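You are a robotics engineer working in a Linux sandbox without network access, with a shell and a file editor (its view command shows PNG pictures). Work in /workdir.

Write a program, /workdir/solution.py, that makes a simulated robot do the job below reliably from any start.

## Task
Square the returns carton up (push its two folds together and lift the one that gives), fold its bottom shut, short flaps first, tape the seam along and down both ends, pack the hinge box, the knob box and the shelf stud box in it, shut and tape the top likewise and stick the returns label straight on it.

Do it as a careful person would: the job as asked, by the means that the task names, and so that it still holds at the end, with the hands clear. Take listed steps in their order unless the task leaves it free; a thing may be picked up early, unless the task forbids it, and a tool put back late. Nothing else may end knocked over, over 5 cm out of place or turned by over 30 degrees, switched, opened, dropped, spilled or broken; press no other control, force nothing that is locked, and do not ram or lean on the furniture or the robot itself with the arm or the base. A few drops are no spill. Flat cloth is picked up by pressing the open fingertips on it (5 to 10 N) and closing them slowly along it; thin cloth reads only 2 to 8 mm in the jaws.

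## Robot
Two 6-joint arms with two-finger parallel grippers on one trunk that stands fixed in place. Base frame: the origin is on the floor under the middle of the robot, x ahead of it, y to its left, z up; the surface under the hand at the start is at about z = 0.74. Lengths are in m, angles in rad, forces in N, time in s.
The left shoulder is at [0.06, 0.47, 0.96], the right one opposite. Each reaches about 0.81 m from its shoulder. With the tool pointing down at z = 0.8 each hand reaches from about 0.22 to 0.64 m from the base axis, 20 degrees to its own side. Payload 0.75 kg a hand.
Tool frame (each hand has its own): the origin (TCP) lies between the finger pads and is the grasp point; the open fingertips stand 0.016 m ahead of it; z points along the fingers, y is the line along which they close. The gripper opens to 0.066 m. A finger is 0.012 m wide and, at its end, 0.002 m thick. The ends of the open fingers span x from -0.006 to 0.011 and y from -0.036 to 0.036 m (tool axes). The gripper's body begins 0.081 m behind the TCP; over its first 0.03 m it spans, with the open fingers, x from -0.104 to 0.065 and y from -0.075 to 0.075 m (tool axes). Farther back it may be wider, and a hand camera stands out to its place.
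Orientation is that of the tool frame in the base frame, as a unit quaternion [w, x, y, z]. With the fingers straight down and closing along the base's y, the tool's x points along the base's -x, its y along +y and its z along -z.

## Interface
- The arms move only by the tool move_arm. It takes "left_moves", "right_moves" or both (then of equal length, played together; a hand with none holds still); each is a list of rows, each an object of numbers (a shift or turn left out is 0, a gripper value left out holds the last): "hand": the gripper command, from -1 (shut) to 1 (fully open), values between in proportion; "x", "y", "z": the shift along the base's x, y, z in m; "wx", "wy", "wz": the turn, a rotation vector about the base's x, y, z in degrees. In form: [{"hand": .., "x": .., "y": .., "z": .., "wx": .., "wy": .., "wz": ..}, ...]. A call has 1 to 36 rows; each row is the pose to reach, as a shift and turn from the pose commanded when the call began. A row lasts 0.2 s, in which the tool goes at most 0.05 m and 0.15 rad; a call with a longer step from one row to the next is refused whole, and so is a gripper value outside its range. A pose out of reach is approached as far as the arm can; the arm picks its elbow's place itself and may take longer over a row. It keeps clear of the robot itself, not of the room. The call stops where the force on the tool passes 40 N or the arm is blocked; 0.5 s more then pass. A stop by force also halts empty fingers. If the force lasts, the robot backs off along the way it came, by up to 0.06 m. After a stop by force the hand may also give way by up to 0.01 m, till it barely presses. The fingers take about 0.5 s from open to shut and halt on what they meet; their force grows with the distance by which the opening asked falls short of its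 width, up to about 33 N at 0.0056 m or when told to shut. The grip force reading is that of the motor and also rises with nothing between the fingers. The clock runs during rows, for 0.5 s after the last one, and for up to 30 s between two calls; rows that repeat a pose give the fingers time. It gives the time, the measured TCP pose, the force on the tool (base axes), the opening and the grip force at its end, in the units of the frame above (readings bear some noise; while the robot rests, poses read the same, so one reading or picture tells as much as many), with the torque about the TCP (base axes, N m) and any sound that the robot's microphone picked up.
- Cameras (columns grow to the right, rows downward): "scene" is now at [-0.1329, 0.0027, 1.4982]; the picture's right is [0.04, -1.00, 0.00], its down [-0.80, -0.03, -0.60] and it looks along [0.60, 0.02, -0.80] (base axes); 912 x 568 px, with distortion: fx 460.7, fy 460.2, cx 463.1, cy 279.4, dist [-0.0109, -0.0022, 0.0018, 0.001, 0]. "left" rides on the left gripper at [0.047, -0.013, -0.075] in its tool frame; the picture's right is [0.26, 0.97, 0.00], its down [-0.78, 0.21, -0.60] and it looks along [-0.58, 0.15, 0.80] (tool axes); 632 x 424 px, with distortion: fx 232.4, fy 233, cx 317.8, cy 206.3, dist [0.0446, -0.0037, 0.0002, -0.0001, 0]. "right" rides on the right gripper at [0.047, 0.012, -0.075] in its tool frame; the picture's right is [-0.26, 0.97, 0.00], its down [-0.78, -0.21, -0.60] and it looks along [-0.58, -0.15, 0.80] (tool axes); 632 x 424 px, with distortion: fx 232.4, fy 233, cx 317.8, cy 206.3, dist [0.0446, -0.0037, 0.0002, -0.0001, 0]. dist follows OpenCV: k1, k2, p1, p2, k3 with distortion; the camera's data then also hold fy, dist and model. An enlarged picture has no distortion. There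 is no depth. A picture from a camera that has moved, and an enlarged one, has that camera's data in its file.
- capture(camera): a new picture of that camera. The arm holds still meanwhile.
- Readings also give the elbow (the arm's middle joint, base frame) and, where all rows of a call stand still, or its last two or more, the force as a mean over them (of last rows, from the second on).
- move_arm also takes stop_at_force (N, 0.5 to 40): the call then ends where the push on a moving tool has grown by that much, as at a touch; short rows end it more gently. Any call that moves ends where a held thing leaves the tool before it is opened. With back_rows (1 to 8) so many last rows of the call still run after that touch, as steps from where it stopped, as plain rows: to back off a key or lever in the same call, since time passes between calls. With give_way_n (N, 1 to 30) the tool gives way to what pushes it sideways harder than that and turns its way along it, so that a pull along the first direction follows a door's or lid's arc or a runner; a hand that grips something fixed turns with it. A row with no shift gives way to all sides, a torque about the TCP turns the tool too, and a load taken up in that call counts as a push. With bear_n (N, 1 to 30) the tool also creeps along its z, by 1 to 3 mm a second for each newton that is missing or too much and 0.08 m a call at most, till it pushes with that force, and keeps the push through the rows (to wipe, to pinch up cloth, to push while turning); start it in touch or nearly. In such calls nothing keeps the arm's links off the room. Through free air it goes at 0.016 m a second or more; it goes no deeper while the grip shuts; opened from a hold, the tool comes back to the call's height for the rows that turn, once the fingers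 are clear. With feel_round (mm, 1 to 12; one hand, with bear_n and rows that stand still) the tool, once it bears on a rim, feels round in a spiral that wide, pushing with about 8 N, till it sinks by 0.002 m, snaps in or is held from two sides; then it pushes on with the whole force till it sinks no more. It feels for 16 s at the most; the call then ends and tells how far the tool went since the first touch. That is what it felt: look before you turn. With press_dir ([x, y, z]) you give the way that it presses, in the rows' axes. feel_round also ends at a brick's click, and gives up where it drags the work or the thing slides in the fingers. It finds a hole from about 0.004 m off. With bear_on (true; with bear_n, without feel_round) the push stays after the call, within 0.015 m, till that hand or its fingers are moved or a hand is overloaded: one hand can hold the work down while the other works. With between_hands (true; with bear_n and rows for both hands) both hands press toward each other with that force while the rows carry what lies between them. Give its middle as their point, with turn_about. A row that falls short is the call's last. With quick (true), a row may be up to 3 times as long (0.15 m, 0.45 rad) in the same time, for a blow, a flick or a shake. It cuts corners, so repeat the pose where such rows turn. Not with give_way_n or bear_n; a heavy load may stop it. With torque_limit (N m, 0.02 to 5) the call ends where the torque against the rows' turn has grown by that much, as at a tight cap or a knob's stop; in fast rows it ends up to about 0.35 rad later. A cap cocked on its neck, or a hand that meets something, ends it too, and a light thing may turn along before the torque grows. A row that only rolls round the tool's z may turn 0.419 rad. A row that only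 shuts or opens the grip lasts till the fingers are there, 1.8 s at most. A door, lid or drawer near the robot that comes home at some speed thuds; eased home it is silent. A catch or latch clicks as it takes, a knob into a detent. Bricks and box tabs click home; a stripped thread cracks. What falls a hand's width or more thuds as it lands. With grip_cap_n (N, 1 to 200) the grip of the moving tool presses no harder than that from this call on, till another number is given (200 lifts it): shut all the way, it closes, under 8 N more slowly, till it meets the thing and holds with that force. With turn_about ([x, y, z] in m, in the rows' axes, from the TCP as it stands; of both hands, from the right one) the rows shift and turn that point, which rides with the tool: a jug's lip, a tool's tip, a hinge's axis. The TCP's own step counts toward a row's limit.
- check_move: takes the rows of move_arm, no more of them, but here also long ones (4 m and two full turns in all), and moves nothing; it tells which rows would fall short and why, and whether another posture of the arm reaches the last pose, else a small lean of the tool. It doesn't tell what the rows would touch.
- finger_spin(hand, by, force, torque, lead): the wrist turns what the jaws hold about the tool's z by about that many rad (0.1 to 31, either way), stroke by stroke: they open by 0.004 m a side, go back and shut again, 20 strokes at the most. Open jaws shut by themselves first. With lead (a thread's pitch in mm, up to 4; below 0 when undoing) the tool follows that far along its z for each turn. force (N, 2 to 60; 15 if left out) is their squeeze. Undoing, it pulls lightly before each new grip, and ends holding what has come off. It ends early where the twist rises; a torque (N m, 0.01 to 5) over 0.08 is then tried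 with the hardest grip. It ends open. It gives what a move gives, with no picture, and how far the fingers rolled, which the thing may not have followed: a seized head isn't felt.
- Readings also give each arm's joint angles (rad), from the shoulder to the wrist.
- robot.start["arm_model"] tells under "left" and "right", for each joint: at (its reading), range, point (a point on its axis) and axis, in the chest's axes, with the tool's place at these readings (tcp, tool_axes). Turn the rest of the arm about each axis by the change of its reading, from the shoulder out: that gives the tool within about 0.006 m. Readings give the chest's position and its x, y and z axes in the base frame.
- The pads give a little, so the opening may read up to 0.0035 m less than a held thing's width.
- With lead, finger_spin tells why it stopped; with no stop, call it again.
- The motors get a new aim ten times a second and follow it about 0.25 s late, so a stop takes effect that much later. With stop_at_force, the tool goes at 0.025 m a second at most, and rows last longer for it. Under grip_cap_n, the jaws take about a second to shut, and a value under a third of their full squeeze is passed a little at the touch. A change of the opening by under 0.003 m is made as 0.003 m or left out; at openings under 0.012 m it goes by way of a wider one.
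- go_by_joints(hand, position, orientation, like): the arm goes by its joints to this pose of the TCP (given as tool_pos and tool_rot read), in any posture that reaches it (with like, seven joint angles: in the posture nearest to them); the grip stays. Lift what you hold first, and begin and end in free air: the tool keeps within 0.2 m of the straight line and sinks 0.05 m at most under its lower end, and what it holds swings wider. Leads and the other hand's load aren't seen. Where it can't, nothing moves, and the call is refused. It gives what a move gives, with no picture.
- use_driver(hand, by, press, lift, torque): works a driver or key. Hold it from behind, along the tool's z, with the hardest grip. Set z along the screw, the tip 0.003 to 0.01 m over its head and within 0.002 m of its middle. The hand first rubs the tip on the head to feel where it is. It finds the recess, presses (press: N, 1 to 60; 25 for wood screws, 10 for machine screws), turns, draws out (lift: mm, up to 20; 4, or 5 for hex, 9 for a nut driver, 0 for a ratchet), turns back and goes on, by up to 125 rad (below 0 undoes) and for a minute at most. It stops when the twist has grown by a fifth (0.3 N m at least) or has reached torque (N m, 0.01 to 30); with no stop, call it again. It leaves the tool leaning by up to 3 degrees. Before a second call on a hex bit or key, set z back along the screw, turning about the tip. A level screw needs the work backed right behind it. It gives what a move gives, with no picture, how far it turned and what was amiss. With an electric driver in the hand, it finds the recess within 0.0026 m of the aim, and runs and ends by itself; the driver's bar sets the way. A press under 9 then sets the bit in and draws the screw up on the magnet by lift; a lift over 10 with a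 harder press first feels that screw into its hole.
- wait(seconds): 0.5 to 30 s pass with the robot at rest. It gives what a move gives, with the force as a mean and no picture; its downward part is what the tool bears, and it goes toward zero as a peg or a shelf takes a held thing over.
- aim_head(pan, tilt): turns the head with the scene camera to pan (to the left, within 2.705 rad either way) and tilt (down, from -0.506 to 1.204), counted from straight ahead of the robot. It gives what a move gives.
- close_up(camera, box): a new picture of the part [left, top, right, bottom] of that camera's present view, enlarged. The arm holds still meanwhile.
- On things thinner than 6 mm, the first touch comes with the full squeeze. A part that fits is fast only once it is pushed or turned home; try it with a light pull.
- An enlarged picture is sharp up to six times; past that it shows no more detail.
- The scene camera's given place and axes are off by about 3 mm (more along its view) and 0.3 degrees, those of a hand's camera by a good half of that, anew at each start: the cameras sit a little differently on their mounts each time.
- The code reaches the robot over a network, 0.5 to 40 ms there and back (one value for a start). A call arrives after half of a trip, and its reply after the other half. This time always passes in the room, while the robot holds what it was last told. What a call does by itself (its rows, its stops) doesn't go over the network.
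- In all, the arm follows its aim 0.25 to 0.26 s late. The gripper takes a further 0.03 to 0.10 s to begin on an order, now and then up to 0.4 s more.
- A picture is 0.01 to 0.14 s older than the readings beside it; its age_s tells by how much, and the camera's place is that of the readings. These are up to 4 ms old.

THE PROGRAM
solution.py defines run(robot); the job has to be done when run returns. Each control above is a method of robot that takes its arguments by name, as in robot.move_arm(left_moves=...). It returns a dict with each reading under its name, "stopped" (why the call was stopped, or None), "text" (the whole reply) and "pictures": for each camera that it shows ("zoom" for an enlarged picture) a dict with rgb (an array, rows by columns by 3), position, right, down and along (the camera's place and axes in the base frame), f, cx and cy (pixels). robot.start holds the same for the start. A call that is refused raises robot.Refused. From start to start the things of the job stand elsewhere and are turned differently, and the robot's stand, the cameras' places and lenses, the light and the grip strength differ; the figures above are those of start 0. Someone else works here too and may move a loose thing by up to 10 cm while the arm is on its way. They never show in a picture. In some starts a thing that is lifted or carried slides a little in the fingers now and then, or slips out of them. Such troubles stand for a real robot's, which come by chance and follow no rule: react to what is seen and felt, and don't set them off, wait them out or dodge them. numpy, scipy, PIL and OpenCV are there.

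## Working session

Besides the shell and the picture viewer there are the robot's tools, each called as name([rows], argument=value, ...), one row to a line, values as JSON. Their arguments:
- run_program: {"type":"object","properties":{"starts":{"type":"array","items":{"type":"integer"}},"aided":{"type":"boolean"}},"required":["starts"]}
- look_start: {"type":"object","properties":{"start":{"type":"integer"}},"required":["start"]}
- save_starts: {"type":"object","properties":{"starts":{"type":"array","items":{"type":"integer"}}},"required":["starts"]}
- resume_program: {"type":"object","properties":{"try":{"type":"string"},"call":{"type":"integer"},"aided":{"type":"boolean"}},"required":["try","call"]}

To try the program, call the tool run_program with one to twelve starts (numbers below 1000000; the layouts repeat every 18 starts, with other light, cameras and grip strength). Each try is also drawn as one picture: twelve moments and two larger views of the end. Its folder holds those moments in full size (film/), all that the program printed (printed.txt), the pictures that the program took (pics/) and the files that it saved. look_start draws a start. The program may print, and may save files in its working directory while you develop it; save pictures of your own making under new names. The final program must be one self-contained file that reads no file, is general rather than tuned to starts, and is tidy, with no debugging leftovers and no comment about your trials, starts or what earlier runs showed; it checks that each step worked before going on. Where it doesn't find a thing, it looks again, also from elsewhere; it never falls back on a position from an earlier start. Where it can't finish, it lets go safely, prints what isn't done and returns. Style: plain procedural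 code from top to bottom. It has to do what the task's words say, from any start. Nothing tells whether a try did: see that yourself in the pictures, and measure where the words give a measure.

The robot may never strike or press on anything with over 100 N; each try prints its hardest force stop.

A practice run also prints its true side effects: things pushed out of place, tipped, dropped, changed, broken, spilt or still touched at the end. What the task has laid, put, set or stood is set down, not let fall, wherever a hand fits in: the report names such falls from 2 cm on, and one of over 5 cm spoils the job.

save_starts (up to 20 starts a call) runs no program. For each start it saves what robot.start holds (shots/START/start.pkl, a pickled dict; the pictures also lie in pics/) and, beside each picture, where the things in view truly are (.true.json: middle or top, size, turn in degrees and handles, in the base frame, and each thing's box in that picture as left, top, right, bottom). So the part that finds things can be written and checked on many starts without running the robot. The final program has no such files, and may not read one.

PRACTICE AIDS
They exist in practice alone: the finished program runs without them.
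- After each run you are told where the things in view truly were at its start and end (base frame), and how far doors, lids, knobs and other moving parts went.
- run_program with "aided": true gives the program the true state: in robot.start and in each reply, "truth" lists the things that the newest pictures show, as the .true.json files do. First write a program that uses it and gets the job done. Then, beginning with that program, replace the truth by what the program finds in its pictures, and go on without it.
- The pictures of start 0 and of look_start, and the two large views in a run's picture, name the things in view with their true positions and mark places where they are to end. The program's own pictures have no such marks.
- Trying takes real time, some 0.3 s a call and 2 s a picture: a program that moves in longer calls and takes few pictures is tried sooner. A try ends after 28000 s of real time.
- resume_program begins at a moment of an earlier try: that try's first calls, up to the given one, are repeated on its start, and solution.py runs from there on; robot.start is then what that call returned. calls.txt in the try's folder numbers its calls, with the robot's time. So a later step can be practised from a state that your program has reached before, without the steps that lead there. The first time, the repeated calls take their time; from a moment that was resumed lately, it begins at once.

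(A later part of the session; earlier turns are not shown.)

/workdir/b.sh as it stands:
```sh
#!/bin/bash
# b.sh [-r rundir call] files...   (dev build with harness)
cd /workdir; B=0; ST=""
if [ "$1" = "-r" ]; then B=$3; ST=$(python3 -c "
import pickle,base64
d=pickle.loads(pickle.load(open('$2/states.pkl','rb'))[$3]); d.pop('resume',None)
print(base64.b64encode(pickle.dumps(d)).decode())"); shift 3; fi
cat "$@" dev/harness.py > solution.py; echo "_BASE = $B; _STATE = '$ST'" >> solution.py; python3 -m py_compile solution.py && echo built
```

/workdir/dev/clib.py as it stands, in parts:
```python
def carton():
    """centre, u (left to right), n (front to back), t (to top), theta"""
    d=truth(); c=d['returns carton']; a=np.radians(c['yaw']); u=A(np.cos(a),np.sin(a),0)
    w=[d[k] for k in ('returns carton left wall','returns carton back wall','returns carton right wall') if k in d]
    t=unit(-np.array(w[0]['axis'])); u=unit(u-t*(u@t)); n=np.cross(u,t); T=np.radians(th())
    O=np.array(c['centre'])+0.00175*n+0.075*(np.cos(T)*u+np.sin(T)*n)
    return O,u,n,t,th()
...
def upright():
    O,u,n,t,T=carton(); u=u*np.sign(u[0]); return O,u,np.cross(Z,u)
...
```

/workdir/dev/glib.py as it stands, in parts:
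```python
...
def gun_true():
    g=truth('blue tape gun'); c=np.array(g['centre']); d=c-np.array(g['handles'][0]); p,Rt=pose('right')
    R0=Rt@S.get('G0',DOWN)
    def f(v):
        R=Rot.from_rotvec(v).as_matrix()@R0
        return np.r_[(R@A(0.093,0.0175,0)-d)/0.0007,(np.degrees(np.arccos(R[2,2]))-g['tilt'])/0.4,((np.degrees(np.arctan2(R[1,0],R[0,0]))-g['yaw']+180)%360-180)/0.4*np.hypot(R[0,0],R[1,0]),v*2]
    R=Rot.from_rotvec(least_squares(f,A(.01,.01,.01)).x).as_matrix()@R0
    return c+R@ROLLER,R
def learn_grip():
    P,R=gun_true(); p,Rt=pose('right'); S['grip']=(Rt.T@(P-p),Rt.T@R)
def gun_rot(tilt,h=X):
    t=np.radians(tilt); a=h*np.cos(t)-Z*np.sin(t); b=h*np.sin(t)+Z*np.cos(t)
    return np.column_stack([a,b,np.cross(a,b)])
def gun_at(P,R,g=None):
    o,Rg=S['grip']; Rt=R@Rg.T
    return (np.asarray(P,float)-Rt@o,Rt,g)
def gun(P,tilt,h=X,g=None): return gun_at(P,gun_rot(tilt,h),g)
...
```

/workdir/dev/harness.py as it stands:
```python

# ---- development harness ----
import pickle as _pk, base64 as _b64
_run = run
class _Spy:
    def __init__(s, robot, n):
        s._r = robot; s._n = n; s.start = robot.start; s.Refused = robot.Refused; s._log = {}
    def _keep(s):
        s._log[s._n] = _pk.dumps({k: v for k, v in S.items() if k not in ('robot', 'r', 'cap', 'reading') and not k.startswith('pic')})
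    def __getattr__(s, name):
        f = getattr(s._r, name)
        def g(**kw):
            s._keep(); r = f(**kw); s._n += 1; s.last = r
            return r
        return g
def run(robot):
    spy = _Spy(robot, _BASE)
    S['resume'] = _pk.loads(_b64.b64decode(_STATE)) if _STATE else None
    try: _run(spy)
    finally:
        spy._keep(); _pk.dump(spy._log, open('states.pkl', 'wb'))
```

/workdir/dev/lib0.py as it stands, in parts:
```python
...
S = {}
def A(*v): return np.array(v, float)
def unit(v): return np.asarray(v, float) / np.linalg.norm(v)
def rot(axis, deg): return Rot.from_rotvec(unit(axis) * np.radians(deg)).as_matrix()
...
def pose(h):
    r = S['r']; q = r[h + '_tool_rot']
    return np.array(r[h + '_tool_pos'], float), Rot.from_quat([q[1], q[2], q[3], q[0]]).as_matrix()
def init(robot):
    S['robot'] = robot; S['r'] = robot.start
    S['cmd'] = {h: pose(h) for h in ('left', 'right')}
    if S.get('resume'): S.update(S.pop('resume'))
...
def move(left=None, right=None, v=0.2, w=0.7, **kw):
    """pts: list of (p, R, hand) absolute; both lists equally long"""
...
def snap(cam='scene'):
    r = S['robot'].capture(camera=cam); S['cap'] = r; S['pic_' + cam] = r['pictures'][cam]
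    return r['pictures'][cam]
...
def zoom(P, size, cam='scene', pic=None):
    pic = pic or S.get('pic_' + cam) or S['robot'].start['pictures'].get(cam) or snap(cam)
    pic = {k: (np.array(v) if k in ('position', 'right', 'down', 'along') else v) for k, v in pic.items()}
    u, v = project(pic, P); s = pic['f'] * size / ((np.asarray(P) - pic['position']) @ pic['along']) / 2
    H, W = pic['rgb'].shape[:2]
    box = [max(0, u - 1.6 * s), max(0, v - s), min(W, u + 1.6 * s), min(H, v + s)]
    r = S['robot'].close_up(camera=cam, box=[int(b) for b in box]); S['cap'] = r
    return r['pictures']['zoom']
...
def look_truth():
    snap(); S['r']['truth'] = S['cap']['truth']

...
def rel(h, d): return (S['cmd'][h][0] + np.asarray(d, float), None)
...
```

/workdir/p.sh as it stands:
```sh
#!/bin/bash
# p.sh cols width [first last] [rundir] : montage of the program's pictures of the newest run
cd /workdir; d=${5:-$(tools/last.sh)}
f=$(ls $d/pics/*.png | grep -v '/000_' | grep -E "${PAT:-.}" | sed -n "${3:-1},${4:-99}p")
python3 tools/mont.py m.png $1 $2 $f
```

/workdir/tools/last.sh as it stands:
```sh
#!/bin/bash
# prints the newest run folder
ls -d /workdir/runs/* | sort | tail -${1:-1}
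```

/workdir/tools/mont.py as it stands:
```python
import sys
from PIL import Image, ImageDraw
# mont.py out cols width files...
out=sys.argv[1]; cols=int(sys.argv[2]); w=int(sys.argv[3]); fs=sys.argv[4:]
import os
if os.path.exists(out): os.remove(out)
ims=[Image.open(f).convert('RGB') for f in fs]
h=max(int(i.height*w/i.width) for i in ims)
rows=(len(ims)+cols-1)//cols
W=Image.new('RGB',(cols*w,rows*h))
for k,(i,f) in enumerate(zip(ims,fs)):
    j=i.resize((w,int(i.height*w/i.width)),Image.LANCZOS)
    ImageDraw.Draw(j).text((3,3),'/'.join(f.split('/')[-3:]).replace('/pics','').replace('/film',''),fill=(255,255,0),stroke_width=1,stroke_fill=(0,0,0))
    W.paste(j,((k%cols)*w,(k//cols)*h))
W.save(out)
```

resume_program(try="runs/057_start0", call=362, aided=true)

```text
start 0: the program ran to its end; ended at 639 s after 53 calls; force stops 0; side effects: rt carton back top is still touched; rt gun is still touched; picture: runs/066_start0/film.png
truly, at the start (base frame, m): returns carton middle [0.375, -0.132, 0.742], turned -90.0 degrees; hinge box middle [0.338, 0.208, 0.759], turned -56.0 degrees; returns carton inside top [0.331, -0.133, 0.818], turned -90.0 degrees; knob box middle [0.325, 0.058, 0.759], turned 24.0 degrees; shelf stud box middle [0.531, 0.038, 0.754], turned 117.0 degrees; returns label middle [0.523, 0.204, 0.815], turned -117.0 degrees; returns carton left wall middle [0.375, -0.097, 0.748], turned to 2.0 degrees (shut 90.0, open 0.0); returns carton left bottom flap middle [0.29, -0.098, 0.748], turned to 0.0 degrees (shut 90.0, open 0.0); returns carton front bottom flap middle [0.287, -0.133, 0.742], turned to 0.0 degrees (shut 90.0, open 0.0); label feeder middle [0.546, 0.193, 0.777], turned -117.0 degrees; returns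 carton left top flap middle [0.46, -0.097, 0.748], turned to 0.0 degrees (shut 90.0, open 0.0); returns carton front top flap middle [0.464, -0.132, 0.742], turned to 0.0 degrees (shut 90.0, open 0.0); returns carton back wall middle [0.376, -0.282, 0.751], turned to 178.0 degrees (shut 90.0, open 0.0); returns carton back bottom flap middle [0.288, -0.283, 0.751], turned to 0.0 degrees (shut 90.0, open 0.0); returns carton back top flap middle [0.465, -0.282, 0.751], turned to 0.0 degrees (shut 90.0, open 0.0)
truly, at the end (base frame, m): returns carton middle [0.397, -0.086, 0.792], turned -176.0 degrees; returns label middle [0.523, 0.204, 0.815], turned -117.0 degrees; returns carton back top flap middle [0.382, 0.029, 0.843], turned to 90.3 degrees (shut 90.0, open 0.0); returns carton right top flap middle [0.314, -0.013, 0.839], turned to 90.0 degrees (shut 90.0, open 0.0); blue tape gun middle [0.164, -0.027, 1.001], turned 8.0 degrees; returns carton back wall middle [0.379, 0.067, 0.792], turned to 92.5 degrees (shut 90.0, open 0.0); returns carton front top flap middle [0.394, -0.048, 0.843], turned to 90.2 degrees (shut 90.0, open 0.0); returns carton right wall middle [0.276, -0.017, 0.792], turned to 87.5 degrees (shut 90.0, open 0.0); returns carton left top flap middle [0.462, -0.006, 0.839], turned to 90.0 degrees (shut 90.0, open 0.0); returns carton right bottom flap middle [0.314, -0.013, 0.745], turned to 89.7 degrees (shut 90.0, open 0.0); label feeder middle [0.546, 0.193, 0.777], turned -117.0 degrees
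truly, parts that move: returns carton left wall turns from 90 (shut) to 0 (open) degrees: 2 at the start, 2 to 87.5 on the way, 87.5 at the end; returns carton left bottom flap turns from 90 (shut) to 0 (open) degrees: 0 at the start, 0 to 89.7 on the way, 89.7 at the end; returns carton front bottom flap turns from 90 (shut) to 0 (open) degrees: 0 at the start, 0 to 90 on the way, 90 at the end; returns carton left top flap turns from 90 (shut) to 0 (open) degrees: 0 at the start, 0 to 90 on the way, 90 at the end; returns carton front top flap turns from 90 (shut) to 0 (open) degrees: 0 at the start, 0 to 90.3 on the way, 90.2 at the end; returns carton back wall turns from 90 (shut) to 0 (open) degrees: 178 at the start, 92.5 to 178 on the way, 92.5 at the end; returns carton back bottom flap turns from 90 (shut) to 0 (open) degrees: 0 at the start, 0 to 0 on the way, 0 at the end; returns carton back top flap turns from 90 (shut) to 0 (open) degrees: 0 at the start, 0 to 90.3 on the way, 90.3 at the end
at l [ 0.346 -0.019  0.859] e[2 0 8] F[-0.5, 0.7, 6.6] o0.0332 r [ 0.464 -0.565  0.764] e[-2  2  7] F[1.3, -1.2, 1.6] o0.0460 
grip #369 roller [ 0.647 -0.556  0.769] tilt -140 side 90 head -128 slip [-0.  0.  0.] F [0.7, -1.0, 2.1] 0.022 
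19.6
rolled #370 roller [ 0.639 -0.572  0.757] tilt 27 side 26 head -9 slip [1. 3. 1.] F [-3.6, 1.0, -1.4] 0.0218 
up #371 roller [ 0.593 -0.521  0.822] tilt 43 side 2 head -26 slip [2. 3. 1.] F [3.9, -2.4, -7.4] 0.0218 
pre u -0.097 n -0.004 z 0.863 tilt 61 [0.2, -0.5, -5.3] [  3.  -1. -25.] slip [1. 2. 1.] 0.0218 [ 0.388 -0.01 ] 
press u -0.108 n 0.002 z 0.856 tilt 57 [0.4, 0.8, 6.0] [ 2.  1. 13.] slip [ 3.  1. -1.] 0.022 [ 0.388 -0.01 ] 
pull u -0.077 n -0.002 z 0.857 tilt 48 [6.4, 0.9, 1.1] [17. -7. -0.] slip [ 1.  5. -9.] 0.024 [ 0.388 -0.01 ] 
 #385 O[ 0.388 -0.01   0.792] u-176 t[-0. -0.  1.] th87.5 bt=90 fb=90 ft=90 lt=90 rt=90  FL [-2  1 19] FR [3 2 1] 
state 387
free u 0.145 n -0.005 z 0.840 tilt 40 [0.3, 0.0, -2.0] [ 3. -0. -0.] slip [-0.  5.  2.] 0.022 [ 0.388 -0.01 ] 
in 0.015 u 0.127 n -0.006 z 0.827 tilt 41 [-1.6, -2.0, -2.0] [-8. -4. -5.] slip [-1.  5.  4.] 0.0224 [ 0.388 -0.01 ] 
down u 0.127 n -0.005 z 0.802 tilt 41 [-2.0, -1.5, -1.8] [-7. -3. -3.] slip [-1.  5.  4.] 0.0224 [ 0.388 -0.01 ] 
free u 0.147 n 0.003 z 0.835 tilt 41 [0.5, 0.4, -2.0] [ 2. -0.  0.] slip [-1.  7.  4.] 0.0224 [ 0.388 -0.01 ] 
in 0.025 u 0.128 n 0.004 z 0.816 tilt 46 [-2.3, -3.2, -2.6] [-9. -2. -6.] slip [-1.  7.  8.] 0.0232 [ 0.388 -0.01 ] 
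down u 0.128 n 0.006 z 0.791 tilt 46 [-1.2, 0.1, -1.7] [-8. -1. -2.] slip [-0.  8.  8.] 0.0232 [ 0.388 -0.01 ] 
free u 0.159 n 0.005 z 0.826 tilt 46 [1.5, 0.9, -1.5] [ 2. -1. -0.] slip [-1.  8.  8.] 0.0234 [ 0.388 -0.01 ] 
in 0.035 u 0.128 n 0.003 z 0.808 tilt 49 [-3.9, -2.9, -3.0] [-10.  -3.  -6.] slip [-1.  8. 11.] 0.024 [ 0.388 -0.01 ] 
down u 0.127 n 0.004 z 0.783 tilt 49 [-3.1, -2.3, -1.6] [-9. -2. -4.] slip [-1.  7. 11.] 0.0242 [ 0.388 -0.01 ] 
free u 0.167 n 0.004 z 0.821 tilt 48 [0.5, 0.5, -1.7] [ 1. -1.  1.] slip [-1.  7. 11.] 0.0244 [ 0.388 -0.01 ] 
in 0.050 u 0.129 n 0.005 z 0.803 tilt 52 [-5.1, -3.1, -1.6] [-17.  -0.  -5.] slip [-2.  6. 14.] 0.0252 [ 0.388 -0.01 ] 
down u 0.130 n 0.007 z 0.781 tilt 53 [-6.2, -4.5, 1.1] [-16.   1.   1.] slip [-1.  6. 15.] 0.0256 [ 0.388 -0.01 ]
```

```bash
cd /workdir && rm -f m.png; PAT='zoom' ./p.sh 4 420
```

```text
(no output)
```

View /workdir/m.png

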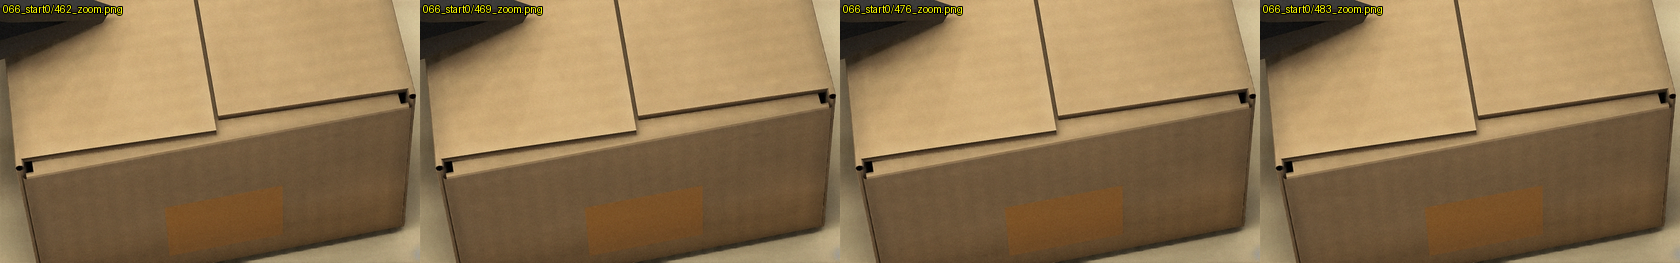

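```bash
cd /workdir && cut -c1-150 runs/047_start0/printed.txt; echo; cut -c1-150 runs/048_start0/printed.txt; rm -f m.png; python3 - <<'E'
import glob,cv2,numpy as np
fs=sorted(glob.glob('runs/060_start0/pics/*zoom.png'))[1:2]+sorted(glob.glob('runs/047_start0/pics/*zoom.png'))[-1:]+sorted(glob.glob('runs/049_start0/pics/*right.png'))[-1:]+sorted(glob.glob('runs/050_start0/pics/*zoom.png'))[-1:]
print(fs); import os; os.system('python3 tools/mont.py m.png 2 700 '+' '.join(fs))
E
```

```text
 #204 O[ 0.377 -0.025  0.866] u2 t[-0. -0. -1.] th87.6 bb=90 fb=90 ft=3 lb=90 rb=90  FL [-3  3 19] FR [3 2 4] 
top u 0.011 n -0.005 z 0.930 tilt 49 [2.8, 2.4, 1.0] [7. 0. 2.] slip [ 2.  1. -1.] 0.0218 [ 0.377 -0.025] 
top u -0.052 n -0.004 z 0.930 tilt 44 [1.7, 1.4, -0.5] [ 5.  2. -1.] slip [ 2.  1. -1.] 0.0218 [ 0.377 -0.025] 
top u -0.104 n -0.003 z 0.930 tilt 41 [1.7, 3.5, -2.7] [ 3.  2. -2.] slip [ 2.  2. -1.] 0.0216 [ 0.377 -0.025] 
top u -0.122 n -0.003 z 0.924 tilt 43 [1.3, 2.7, -5.1] [ 1.  2. -5.] slip [1. 2. 0.] 0.0216 [ 0.377 -0.025] 
down u -0.129 n -0.005 z 0.919 tilt 42 [1.5, 2.2, -4.2] [ 3.  2. -5.] slip [1. 2. 1.] 0.0216 [ 0.377 -0.025] 
down u -0.128 n -0.005 z 0.919 tilt 39 [0.9, 0.5, -1.0] [ 3. -0.  0.] slip [0. 2. 0.] 0.0216 [ 0.377 -0.025] 
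down u -0.127 n -0.001 z 0.912 tilt 38 [-2.0, 0.9, -2.6] [-5.  1.  0.] slip [0. 2. 1.] 0.0216 [ 0.377 -0.025] 
down u -0.127 n -0.000 z 0.903 tilt 38 [-4.5, 0.9, -2.2] [-13.   2.   0.] slip [-0.  1.  2.] 0.0218 [ 0.377 -0.025] 
down u -0.127 n 0.002 z 0.885 tilt 39 [-4.7, -0.3, -1.5] [-14.   3.   1.] slip [-2.  1.  4.] 0.0222 [ 0.377 -0.025] 
down u -0.128 n 0.002 z 0.870 tilt 39 [-3.5, 0.7, -1.4] [-14.   3.   1.] slip [-2.  1.  4.] 0.0222 [ 0.377 -0.025] 
down u -0.129 n 0.001 z 0.855 tilt 40 [-3.7, 0.9, -1.2] [-13.   1.   1.] slip [-2.  1.  5.] 0.0224 [ 0.377 -0.025] 

pre u 0.153 n 0.007 z 0.864 tilt 84 [0.5, 0.0, -2.7] [  1.   3. -11.] slip [6. 3. 2.] 0.0218 [ 0.377 -0.025] 
far u 0.127 n -0.007 z 0.851 tilt 86 [6.9, 2.9, -4.9] [  7.   0. -30.] slip [4. 4. 1.] 0.0218 [ 0.377 -0.025] 
far u 0.125 n -0.005 z 0.852 tilt 86 [7.7, 2.6, -5.9] [ 11.  -3. -28.] slip [4. 5. 0.] 0.0216 [ 0.377 -0.025] 
far u 0.126 n -0.008 z 0.853 tilt 85 [8.9, 3.2, -5.7] [ 13.  -4. -27.] slip [ 6.  5. -1.] 0.0218 [ 0.377 -0.025] 
far u 0.126 n -0.006 z 0.853 tilt 84 [10.2, 3.3, -4.7] [ 15.  -6. -25.] slip [ 2.  6. -3.] 0.0222 [ 0.377 -0.025] 
far u 0.125 n -0.006 z 0.863 tilt 84 [4.3, 0.2, -7.2] [ 15.  -6. -34.] slip [ 3.  6. -4.] 0.0224 [ 0.377 -0.025] 
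far u 0.124 n -0.006 z 0.878 tilt 85 [4.9, 0.4, -6.7] [ 15.  -6. -34.] slip [ 2.  6. -4.] 0.0224 [ 0.377 -0.025] 
far u 0.127 n -0.006 z 0.888 tilt 84 [4.4, 0.7, -6.6] [ 15.  -6. -34.] slip [ 3.  6. -4.] 0.0224 [ 0.377 -0.025] 
['runs/060_start0/pics/473_zoom.png', 'runs/047_start0/pics/263_zoom.png', 'runs/049_start0/pics/289_right.png', 'runs/050_start0/pics/310_zoom.png']
```

View /workdir/m.png

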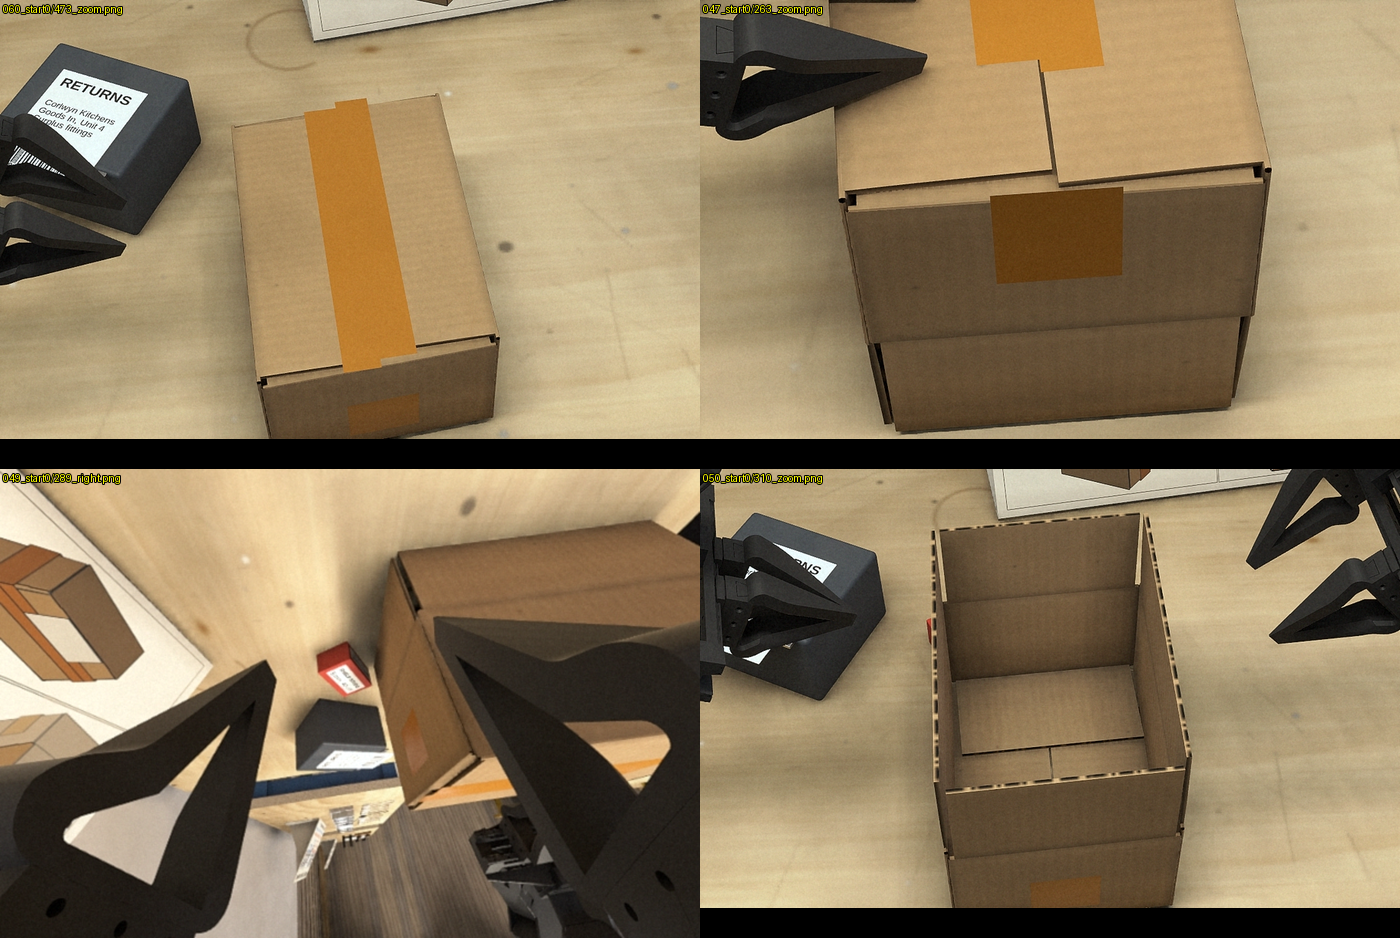

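```bash
cd /workdir && cat >> dev/glib.py <<'E'
def wall_normal():
    O,u,n,t,T=carton(); e=np.cos(np.radians(T))*u+np.sin(np.radians(T))*n; h=unit(np.cross(e,Z)); return h*np.sign(h[0])
def wp(tag,h):
    P,R=gun_true(); O,u,n=upright(); p,Rt=pose('right')
    print(tag,'u %.3f n %.3f z %.3f tilt %.0f skew %.1f side %.1f'%((P-O)@u,(P-O)@n,P[2],np.degrees(np.arctan2(-R[2,0],R[2,1])),np.degrees(np.arcsin(R[:,2]@h)),np.degrees(np.arcsin(R[2,2]))),S['r']['right_contact_force'],np.round((p-S['cmd']['right'][0])*1000),S['r']['right_opening'],np.round(O[:2],3))
E
cat > dev/e45.py <<'E'
def run(robot):
    init(robot); look_truth(); O,u,n=upright(); top=O[2]+0.055; C=A(O[0],O[1],top); near=C-u*0.1135; h=wall_normal()
    for cap,tilt,over in ((20,30,0.02),(20,30,0.035),(200,41,0.028),(200,32,0.028)):
        move(right=[(None,None,-1)]*3,grip_cap_n=cap)
        move(right=gun(near-u*0.03+Z*0.004,tilt,h),v=0.08); look_truth(); learn_grip(); move(right=gun(near-u*0.03+Z*0.004,tilt,h)); wp('free',h)
        move(right=gun(near+u*(over-0.012)-Z*0.004,tilt,h),v=0.04); wp('in %s'%((cap,tilt,over),),h)
        move(right=gun(near+u*(over-0.012)-Z*0.025,tilt,h),v=0.03); wp('down',h)
        move(right=[gun(near-u*0.03-Z*0.02,tilt,h),gun(near-u*0.03+Z*0.05-n*0.05,42,h),gun(near+u*0.03+Z*0.06-n*0.12,45,h)],v=0.1); zoom(near,0.1,pic=snap())
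        move(right=gun(near-u*0.03+Z*0.05,38,h))
E
./b.sh -r runs/066_start0 387 dev/lib0.py dev/clib.py dev/glib.py dev/e45.py
```

```text
built
```

resume_program(try="runs/066_start0", call=387, aided=true)

```text
start 0: the program ran to its end; ended at 644 s after 41 calls; force stops 0; side effects: rt carton back top is still touched; rt gun is still touched; picture: runs/067_start0/film.png
truly, at the start (base frame, m): returns carton middle [0.375, -0.132, 0.742], turned -90.0 degrees; hinge box middle [0.338, 0.208, 0.759], turned -56.0 degrees; returns carton inside top [0.331, -0.133, 0.818], turned -90.0 degrees; knob box middle [0.325, 0.058, 0.759], turned 24.0 degrees; shelf stud box middle [0.531, 0.038, 0.754], turned 117.0 degrees; returns label middle [0.523, 0.204, 0.815], turned -117.0 degrees; returns carton left wall middle [0.375, -0.097, 0.748], turned to 2.0 degrees (shut 90.0, open 0.0); returns carton left bottom flap middle [0.29, -0.098, 0.748], turned to 0.0 degrees (shut 90.0, open 0.0); returns carton front bottom flap middle [0.287, -0.133, 0.742], turned to 0.0 degrees (shut 90.0, open 0.0); label feeder middle [0.546, 0.193, 0.777], turned -117.0 degrees; returns carton left top flap middle [0.46, -0.097, 0.748], turned to 0.0 degrees (shut 90.0, open 0.0); returns carton front top flap middle [0.464, -0.132, 0.742], turned to 0.0 degrees (shut 90.0, open 0.0); returns carton back wall middle [0.376, -0.282, 0.751], turned to 178.0 degrees (shut 90.0, open 0.0); returns carton back bottom flap middle [0.288, -0.283, 0.751], turned to 0.0 degrees (shut 90.0, open 0.0); returns carton back top flap middle [0.465, -0.282, 0.751], turned to 0.0 degrees (shut 90.0, open 0.0)
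truly, at the end (base frame, m): returns carton middle [0.397, -0.086, 0.792], turned -176.0 degrees; returns label middle [0.523, 0.204, 0.815], turned -117.0 degrees; returns carton back top flap middle [0.382, 0.029, 0.843], turned to 90.3 degrees (shut 90.0, open 0.0); returns carton right top flap middle [0.314, -0.013, 0.839], turned to 90.0 degrees (shut 90.0, open 0.0); blue tape gun middle [0.165, -0.036, 1.016], turned 4.0 degrees; returns carton back wall middle [0.379, 0.067, 0.792], turned to 92.5 degrees (shut 90.0, open 0.0); returns carton front top flap middle [0.394, -0.048, 0.843], turned to 90.2 degrees (shut 90.0, open 0.0); returns carton right wall middle [0.276, -0.017, 0.792], turned to 87.5 degrees (shut 90.0, open 0.0); returns carton left top flap middle [0.462, -0.006, 0.839], turned to 90.0 degrees (shut 90.0, open 0.0); returns carton right bottom flap middle [0.314, -0.013, 0.745], turned to 89.7 degrees (shut 90.0, open 0.0); label feeder middle [0.546, 0.193, 0.777], turned -117.0 degrees
truly, parts that move: returns carton left wall turns from 90 (shut) to 0 (open) degrees: 2 at the start, 2 to 87.5 on the way, 87.5 at the end; returns carton left bottom flap turns from 90 (shut) to 0 (open) degrees: 0 at the start, 0 to 89.7 on the way, 89.7 at the end; returns carton front bottom flap turns from 90 (shut) to 0 (open) degrees: 0 at the start, 0 to 90 on the way, 90 at the end; returns carton left top flap turns from 90 (shut) to 0 (open) degrees: 0 at the start, 0 to 90 on the way, 90 at the end; returns carton front top flap turns from 90 (shut) to 0 (open) degrees: 0 at the start, 0 to 90.3 on the way, 90.2 at the end; returns carton back wall turns from 90 (shut) to 0 (open) degrees: 178 at the start, 92.5 to 178 on the way, 92.5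 at the end; returns carton back bottom flap turns from 90 (shut) to 0 (open) degrees: 0 at the start, 0 to 0 on the way, 0 at the end; returns carton back top flap turns from 90 (shut) to 0 (open) degrees: 0 at the start, 0 to 90.3 on the way, 90.3 at the end
free u -0.143 n -0.006 z 0.846 tilt 31 skew -0.5 side 2.0 [1.1, 1.7, -4.5] [ 2. -1. -3.] 0.022 [ 0.388 -0.01 ]
in (20, 30, 0.02) u -0.126 n -0.010 z 0.826 tilt 35 skew 0.4 side 3.0 [-4.5, -2.2, -2.2] [-10.  -5.  -4.] 0.0228 [ 0.388 -0.01 ]
down u -0.125 n -0.010 z 0.805 tilt 36 skew -0.0 side 3.0 [-2.5, -2.3, -1.9] [-8. -3. -3.] 0.0228 [ 0.388 -0.01 ]
free u -0.148 n -0.007 z 0.847 tilt 31 skew -0.5 side 2.0 [-0.9, 0.4, -2.2] [-2. -2. -1.] 0.0228 [ 0.388 -0.01 ]
in (20, 30, 0.035) u -0.126 n -0.009 z 0.812 tilt 40 skew 0.9 side 3.0 [-3.8, -3.0, -1.3] [-13.  -3.  -6.] 0.0252 [ 0.388 -0.01 ]
down u -0.125 n -0.009 z 0.793 tilt 40 skew 0.5 side 2.9 [-3.3, -2.9, -0.8] [-12.  -3.  -4.] 0.0252 [ 0.388 -0.01 ]
free u -0.146 n -0.008 z 0.844 tilt 43 skew -0.1 side 2.9 [1.1, 2.9, -4.8] [ 1.  0. -5.] 0.0248 [ 0.388 -0.01 ]
in (200, 41, 0.028) u -0.126 n -0.004 z 0.831 tilt 44 skew 1.3 side 3.0 [-9.1, -3.6, -1.9] [-22.  -0.  -7.] 0.0252 [ 0.388 -0.01 ]
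down u -0.127 n -0.002 z 0.812 tilt 45 skew 1.9 side 3.1 [-7.0, -1.5, -1.7] [-20.   1.  -4.] 0.0252 [ 0.388 -0.01 ]
free u -0.141 n -0.005 z 0.852 tilt 32 skew -0.0 side 2.0 [0.1, 1.3, -2.4] [ 3. -1.  0.] 0.0246 [ 0.388 -0.01 ]
in (200, 32, 0.028) u -0.126 n -0.003 z 0.830 tilt 35 skew 1.8 side 3.0 [-9.5, -2.4, -1.9] [-23.  -3.  -6.] 0.0246 [ 0.388 -0.01 ]
down u -0.127 n -0.004 z 0.809 tilt 35 skew 1.6 side 3.0 [-6.6, -2.3, -1.9] [-21.  -2.  -5.] 0.0246 [ 0.388 -0.01 ]
```

```bash
cd /workdir && rm -f m.png; PAT='zoom' ./p.sh 4 420
```

```text
(no output)
```

View /workdir/m.png

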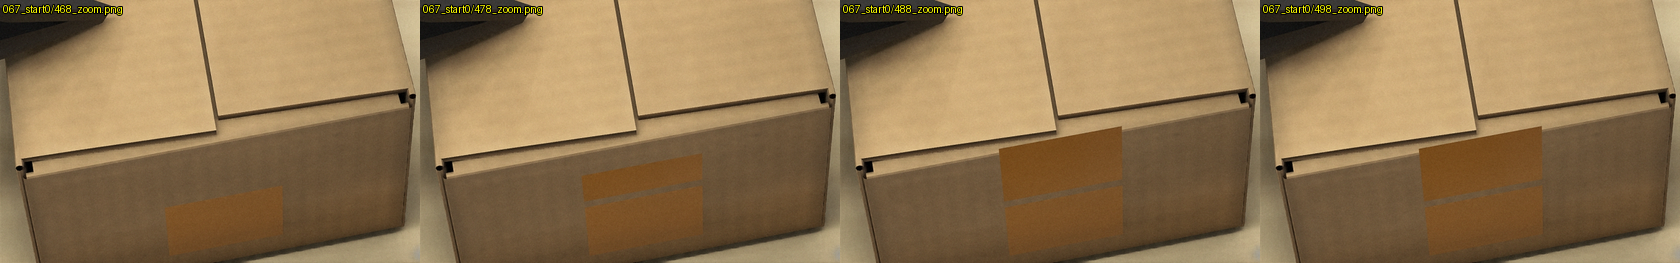

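```bash
cd /workdir
cat > dev/e46.py <<'E'
def run(robot):
    init(robot); look_truth(); O,u,n=upright(); top=O[2]+0.055; C=A(O[0],O[1],top)
    move(right=[(None,None,-1)]*3,grip_cap_n=200)
    for s,side,o in ((-0.099,7,0),(-0.055,7,-0.015),(-0.011,7,0.012),(0.033,7,-0.03)):
        R=rot(u,-side)@gun_rot(55,u); P=C+u*s+n*o+Z*0.035
        for i in range(2):
            look_truth(); learn_grip(); move(right=gun_at(P,R)); Q,_=gun_true()
        move(right=rel('right',P-Q)); move(right=rel('right',-Z*0.05),v=0.05); wp('press %s'%((s,side,o),),u)
        move(right=rel('right',-u*0.008),v=0.04); wp('   ',u); move(right=rel('right',Z*0.06))
    move(right=gun(C+Z*0.06-n*0.2,55,u)); zoom(C,0.2,pic=snap())
E
./b.sh -r runs/066_start0 387 dev/lib0.py dev/clib.py dev/glib.py dev/e46.py
```

```text
built
```

resume_program(try="runs/066_start0", call=387, aided=true)

```text
start 0: the program ran to its end; ended at 625 s after 37 calls; force stops 0; side effects: rt carton back top is still touched; rt gun is still touched; picture: runs/068_start0/film.png
truly, at the start (base frame, m): returns carton middle [0.375, -0.132, 0.742], turned -90.0 degrees; hinge box middle [0.338, 0.208, 0.759], turned -56.0 degrees; returns carton inside top [0.331, -0.133, 0.818], turned -90.0 degrees; knob box middle [0.325, 0.058, 0.759], turned 24.0 degrees; shelf stud box middle [0.531, 0.038, 0.754], turned 117.0 degrees; returns label middle [0.523, 0.204, 0.815], turned -117.0 degrees; returns carton left wall middle [0.375, -0.097, 0.748], turned to 2.0 degrees (shut 90.0, open 0.0); returns carton left bottom flap middle [0.29, -0.098, 0.748], turned to 0.0 degrees (shut 90.0, open 0.0); returns carton front bottom flap middle [0.287, -0.133, 0.742], turned to 0.0 degrees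 (shut 90.0, open 0.0); label feeder middle [0.546, 0.193, 0.777], turned -117.0 degrees; returns carton left top flap middle [0.46, -0.097, 0.748], turned to 0.0 degrees (shut 90.0, open 0.0); returns carton front top flap middle [0.464, -0.132, 0.742], turned to 0.0 degrees (shut 90.0, open 0.0); returns carton back wall middle [0.376, -0.282, 0.751], turned to 178.0 degrees (shut 90.0, open 0.0); returns carton back bottom flap middle [0.288, -0.283, 0.751], turned to 0.0 degrees (shut 90.0, open 0.0); returns carton back top flap middle [0.465, -0.282, 0.751], turned to 0.0 degrees (shut 90.0, open 0.0)
truly, at the end (base frame, m): returns carton middle [0.397, -0.086, 0.792], turned -176.0 degrees; knob box middle [0.452, 0.012, 0.766], turned 5.0 degrees; returns label middle [0.523, 0.204, 0.815], turned -117.0 degrees; returns carton back top flap middle [0.382, 0.029, 0.843], turned to 90.3 degrees (shut 90.0, open 0.0); returns carton right top flap middle [0.314, -0.013, 0.839], turned to 90.0 degrees (shut 90.0, open 0.0); blue tape gun middle [0.364, -0.208, 1.043], turned 7.0 degrees; returns carton back wall middle [0.379, 0.067, 0.792], turned to 92.5 degrees (shut 90.0, open 0.0); returns carton front top flap middle [0.394, -0.048, 0.843], turned to 90.3 degrees (shut 90.0, open 0.0); returns carton right wall middle [0.276, -0.017, 0.792], turned to 87.5 degrees (shut 90.0, open 0.0); returns carton left top flap middle [0.462, -0.006, 0.839], turned to 90.1 degrees (shut 90.0, open 0.0); returns carton left wall middle [0.499, -0.001, 0.792], turned to 87.5 degrees (shut 90.0, open 0.0); label feeder middle [0.546, 0.193, 0.777], turned -117.0 degrees
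truly, parts that move: returns carton left wall turns from 90 (shut) to 0 (open) degrees: 2 at the start, 2 to 87.5 on the way, 87.5 at the end; returns carton left bottom flap turns from 90 (shut) to 0 (open) degrees: 0 at the start, 0 to 0 on the way, 0 at the end; returns carton front bottom flap turns from 90 (shut) to 0 (open) degrees: 0 at the start, 0 to 0 on the way, 0 at the end; returns carton left top flap turns from 90 (shut) to 0 (open) degrees: 0 at the start, 0 to 90.1 on the way, 90.1 at the end; returns carton front top flap turns from 90 (shut) to 0 (open) degrees: 0 at the start, 0 to 90.3 on the way, 90.3 at the end; returns carton back wall turns from 90 (shut) to 0 (open) degrees: 178 at the start, 92.5 to 178 on the way, 92.5 at the end; returns carton back bottom flap turns from 90 (shut) to 0 (open) degrees: 0 at the start, 0 to 0 on the way, 0 at the end; returns carton back top flap turns from 90 (shut) to 0 (open) degrees: 0 at the start, 0 to 90.3 on the way, 90.3 at the end
press (-0.099, 7, 0) u -0.086 n 0.007 z 0.858 tilt 53 skew -0.0 side 9.0 [-0.2, 0.8, 4.5] [-1.  2. 13.] 0.0218 [ 0.388 -0.01 ]
    u -0.087 n 0.006 z 0.858 tilt 52 skew 0.7 side 10.0 [1.6, 2.6, 4.6] [3. 3. 9.] 0.0218 [ 0.388 -0.01 ]
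press (-0.055, 7, -0.015) u -0.045 n -0.009 z 0.858 tilt 53 skew -0.3 side 8.0 [-1.2, 1.9, 7.9] [-3.  4. 17.] 0.0218 [ 0.388 -0.01 ]
    u -0.046 n -0.010 z 0.857 tilt 51 skew -0.6 side 8.1 [1.1, 2.7, 6.2] [ 2.  3. 14.] 0.0222 [ 0.388 -0.01 ]
press (-0.011, 7, 0.012) u -0.002 n 0.011 z 0.858 tilt 54 skew -3.0 side 9.0 [0.1, 0.3, 5.7] [ 1.  2. 14.] 0.0218 [ 0.388 -0.01 ]
    u -0.005 n 0.008 z 0.859 tilt 52 skew -1.9 side 10.9 [1.8, 3.5, 4.8] [ 3.  3. 11.] 0.022 [ 0.388 -0.01 ]
press (0.033, 7, -0.03) u 0.043 n -0.023 z 0.858 tilt 54 skew -0.7 side 7.0 [0.3, 0.0, 6.4] [ 2.  0. 13.] 0.0218 [ 0.388 -0.01 ]
    u 0.040 n -0.025 z 0.857 tilt 53 skew -0.3 side 8.0 [2.8, 1.6, 4.5] [ 4.  1. 10.] 0.022 [ 0.388 -0.01 ]
```

```bash
cd /workdir && rm -f m.png; PAT='zoom' ./p.sh 1 700
```

```text
(no output)
```

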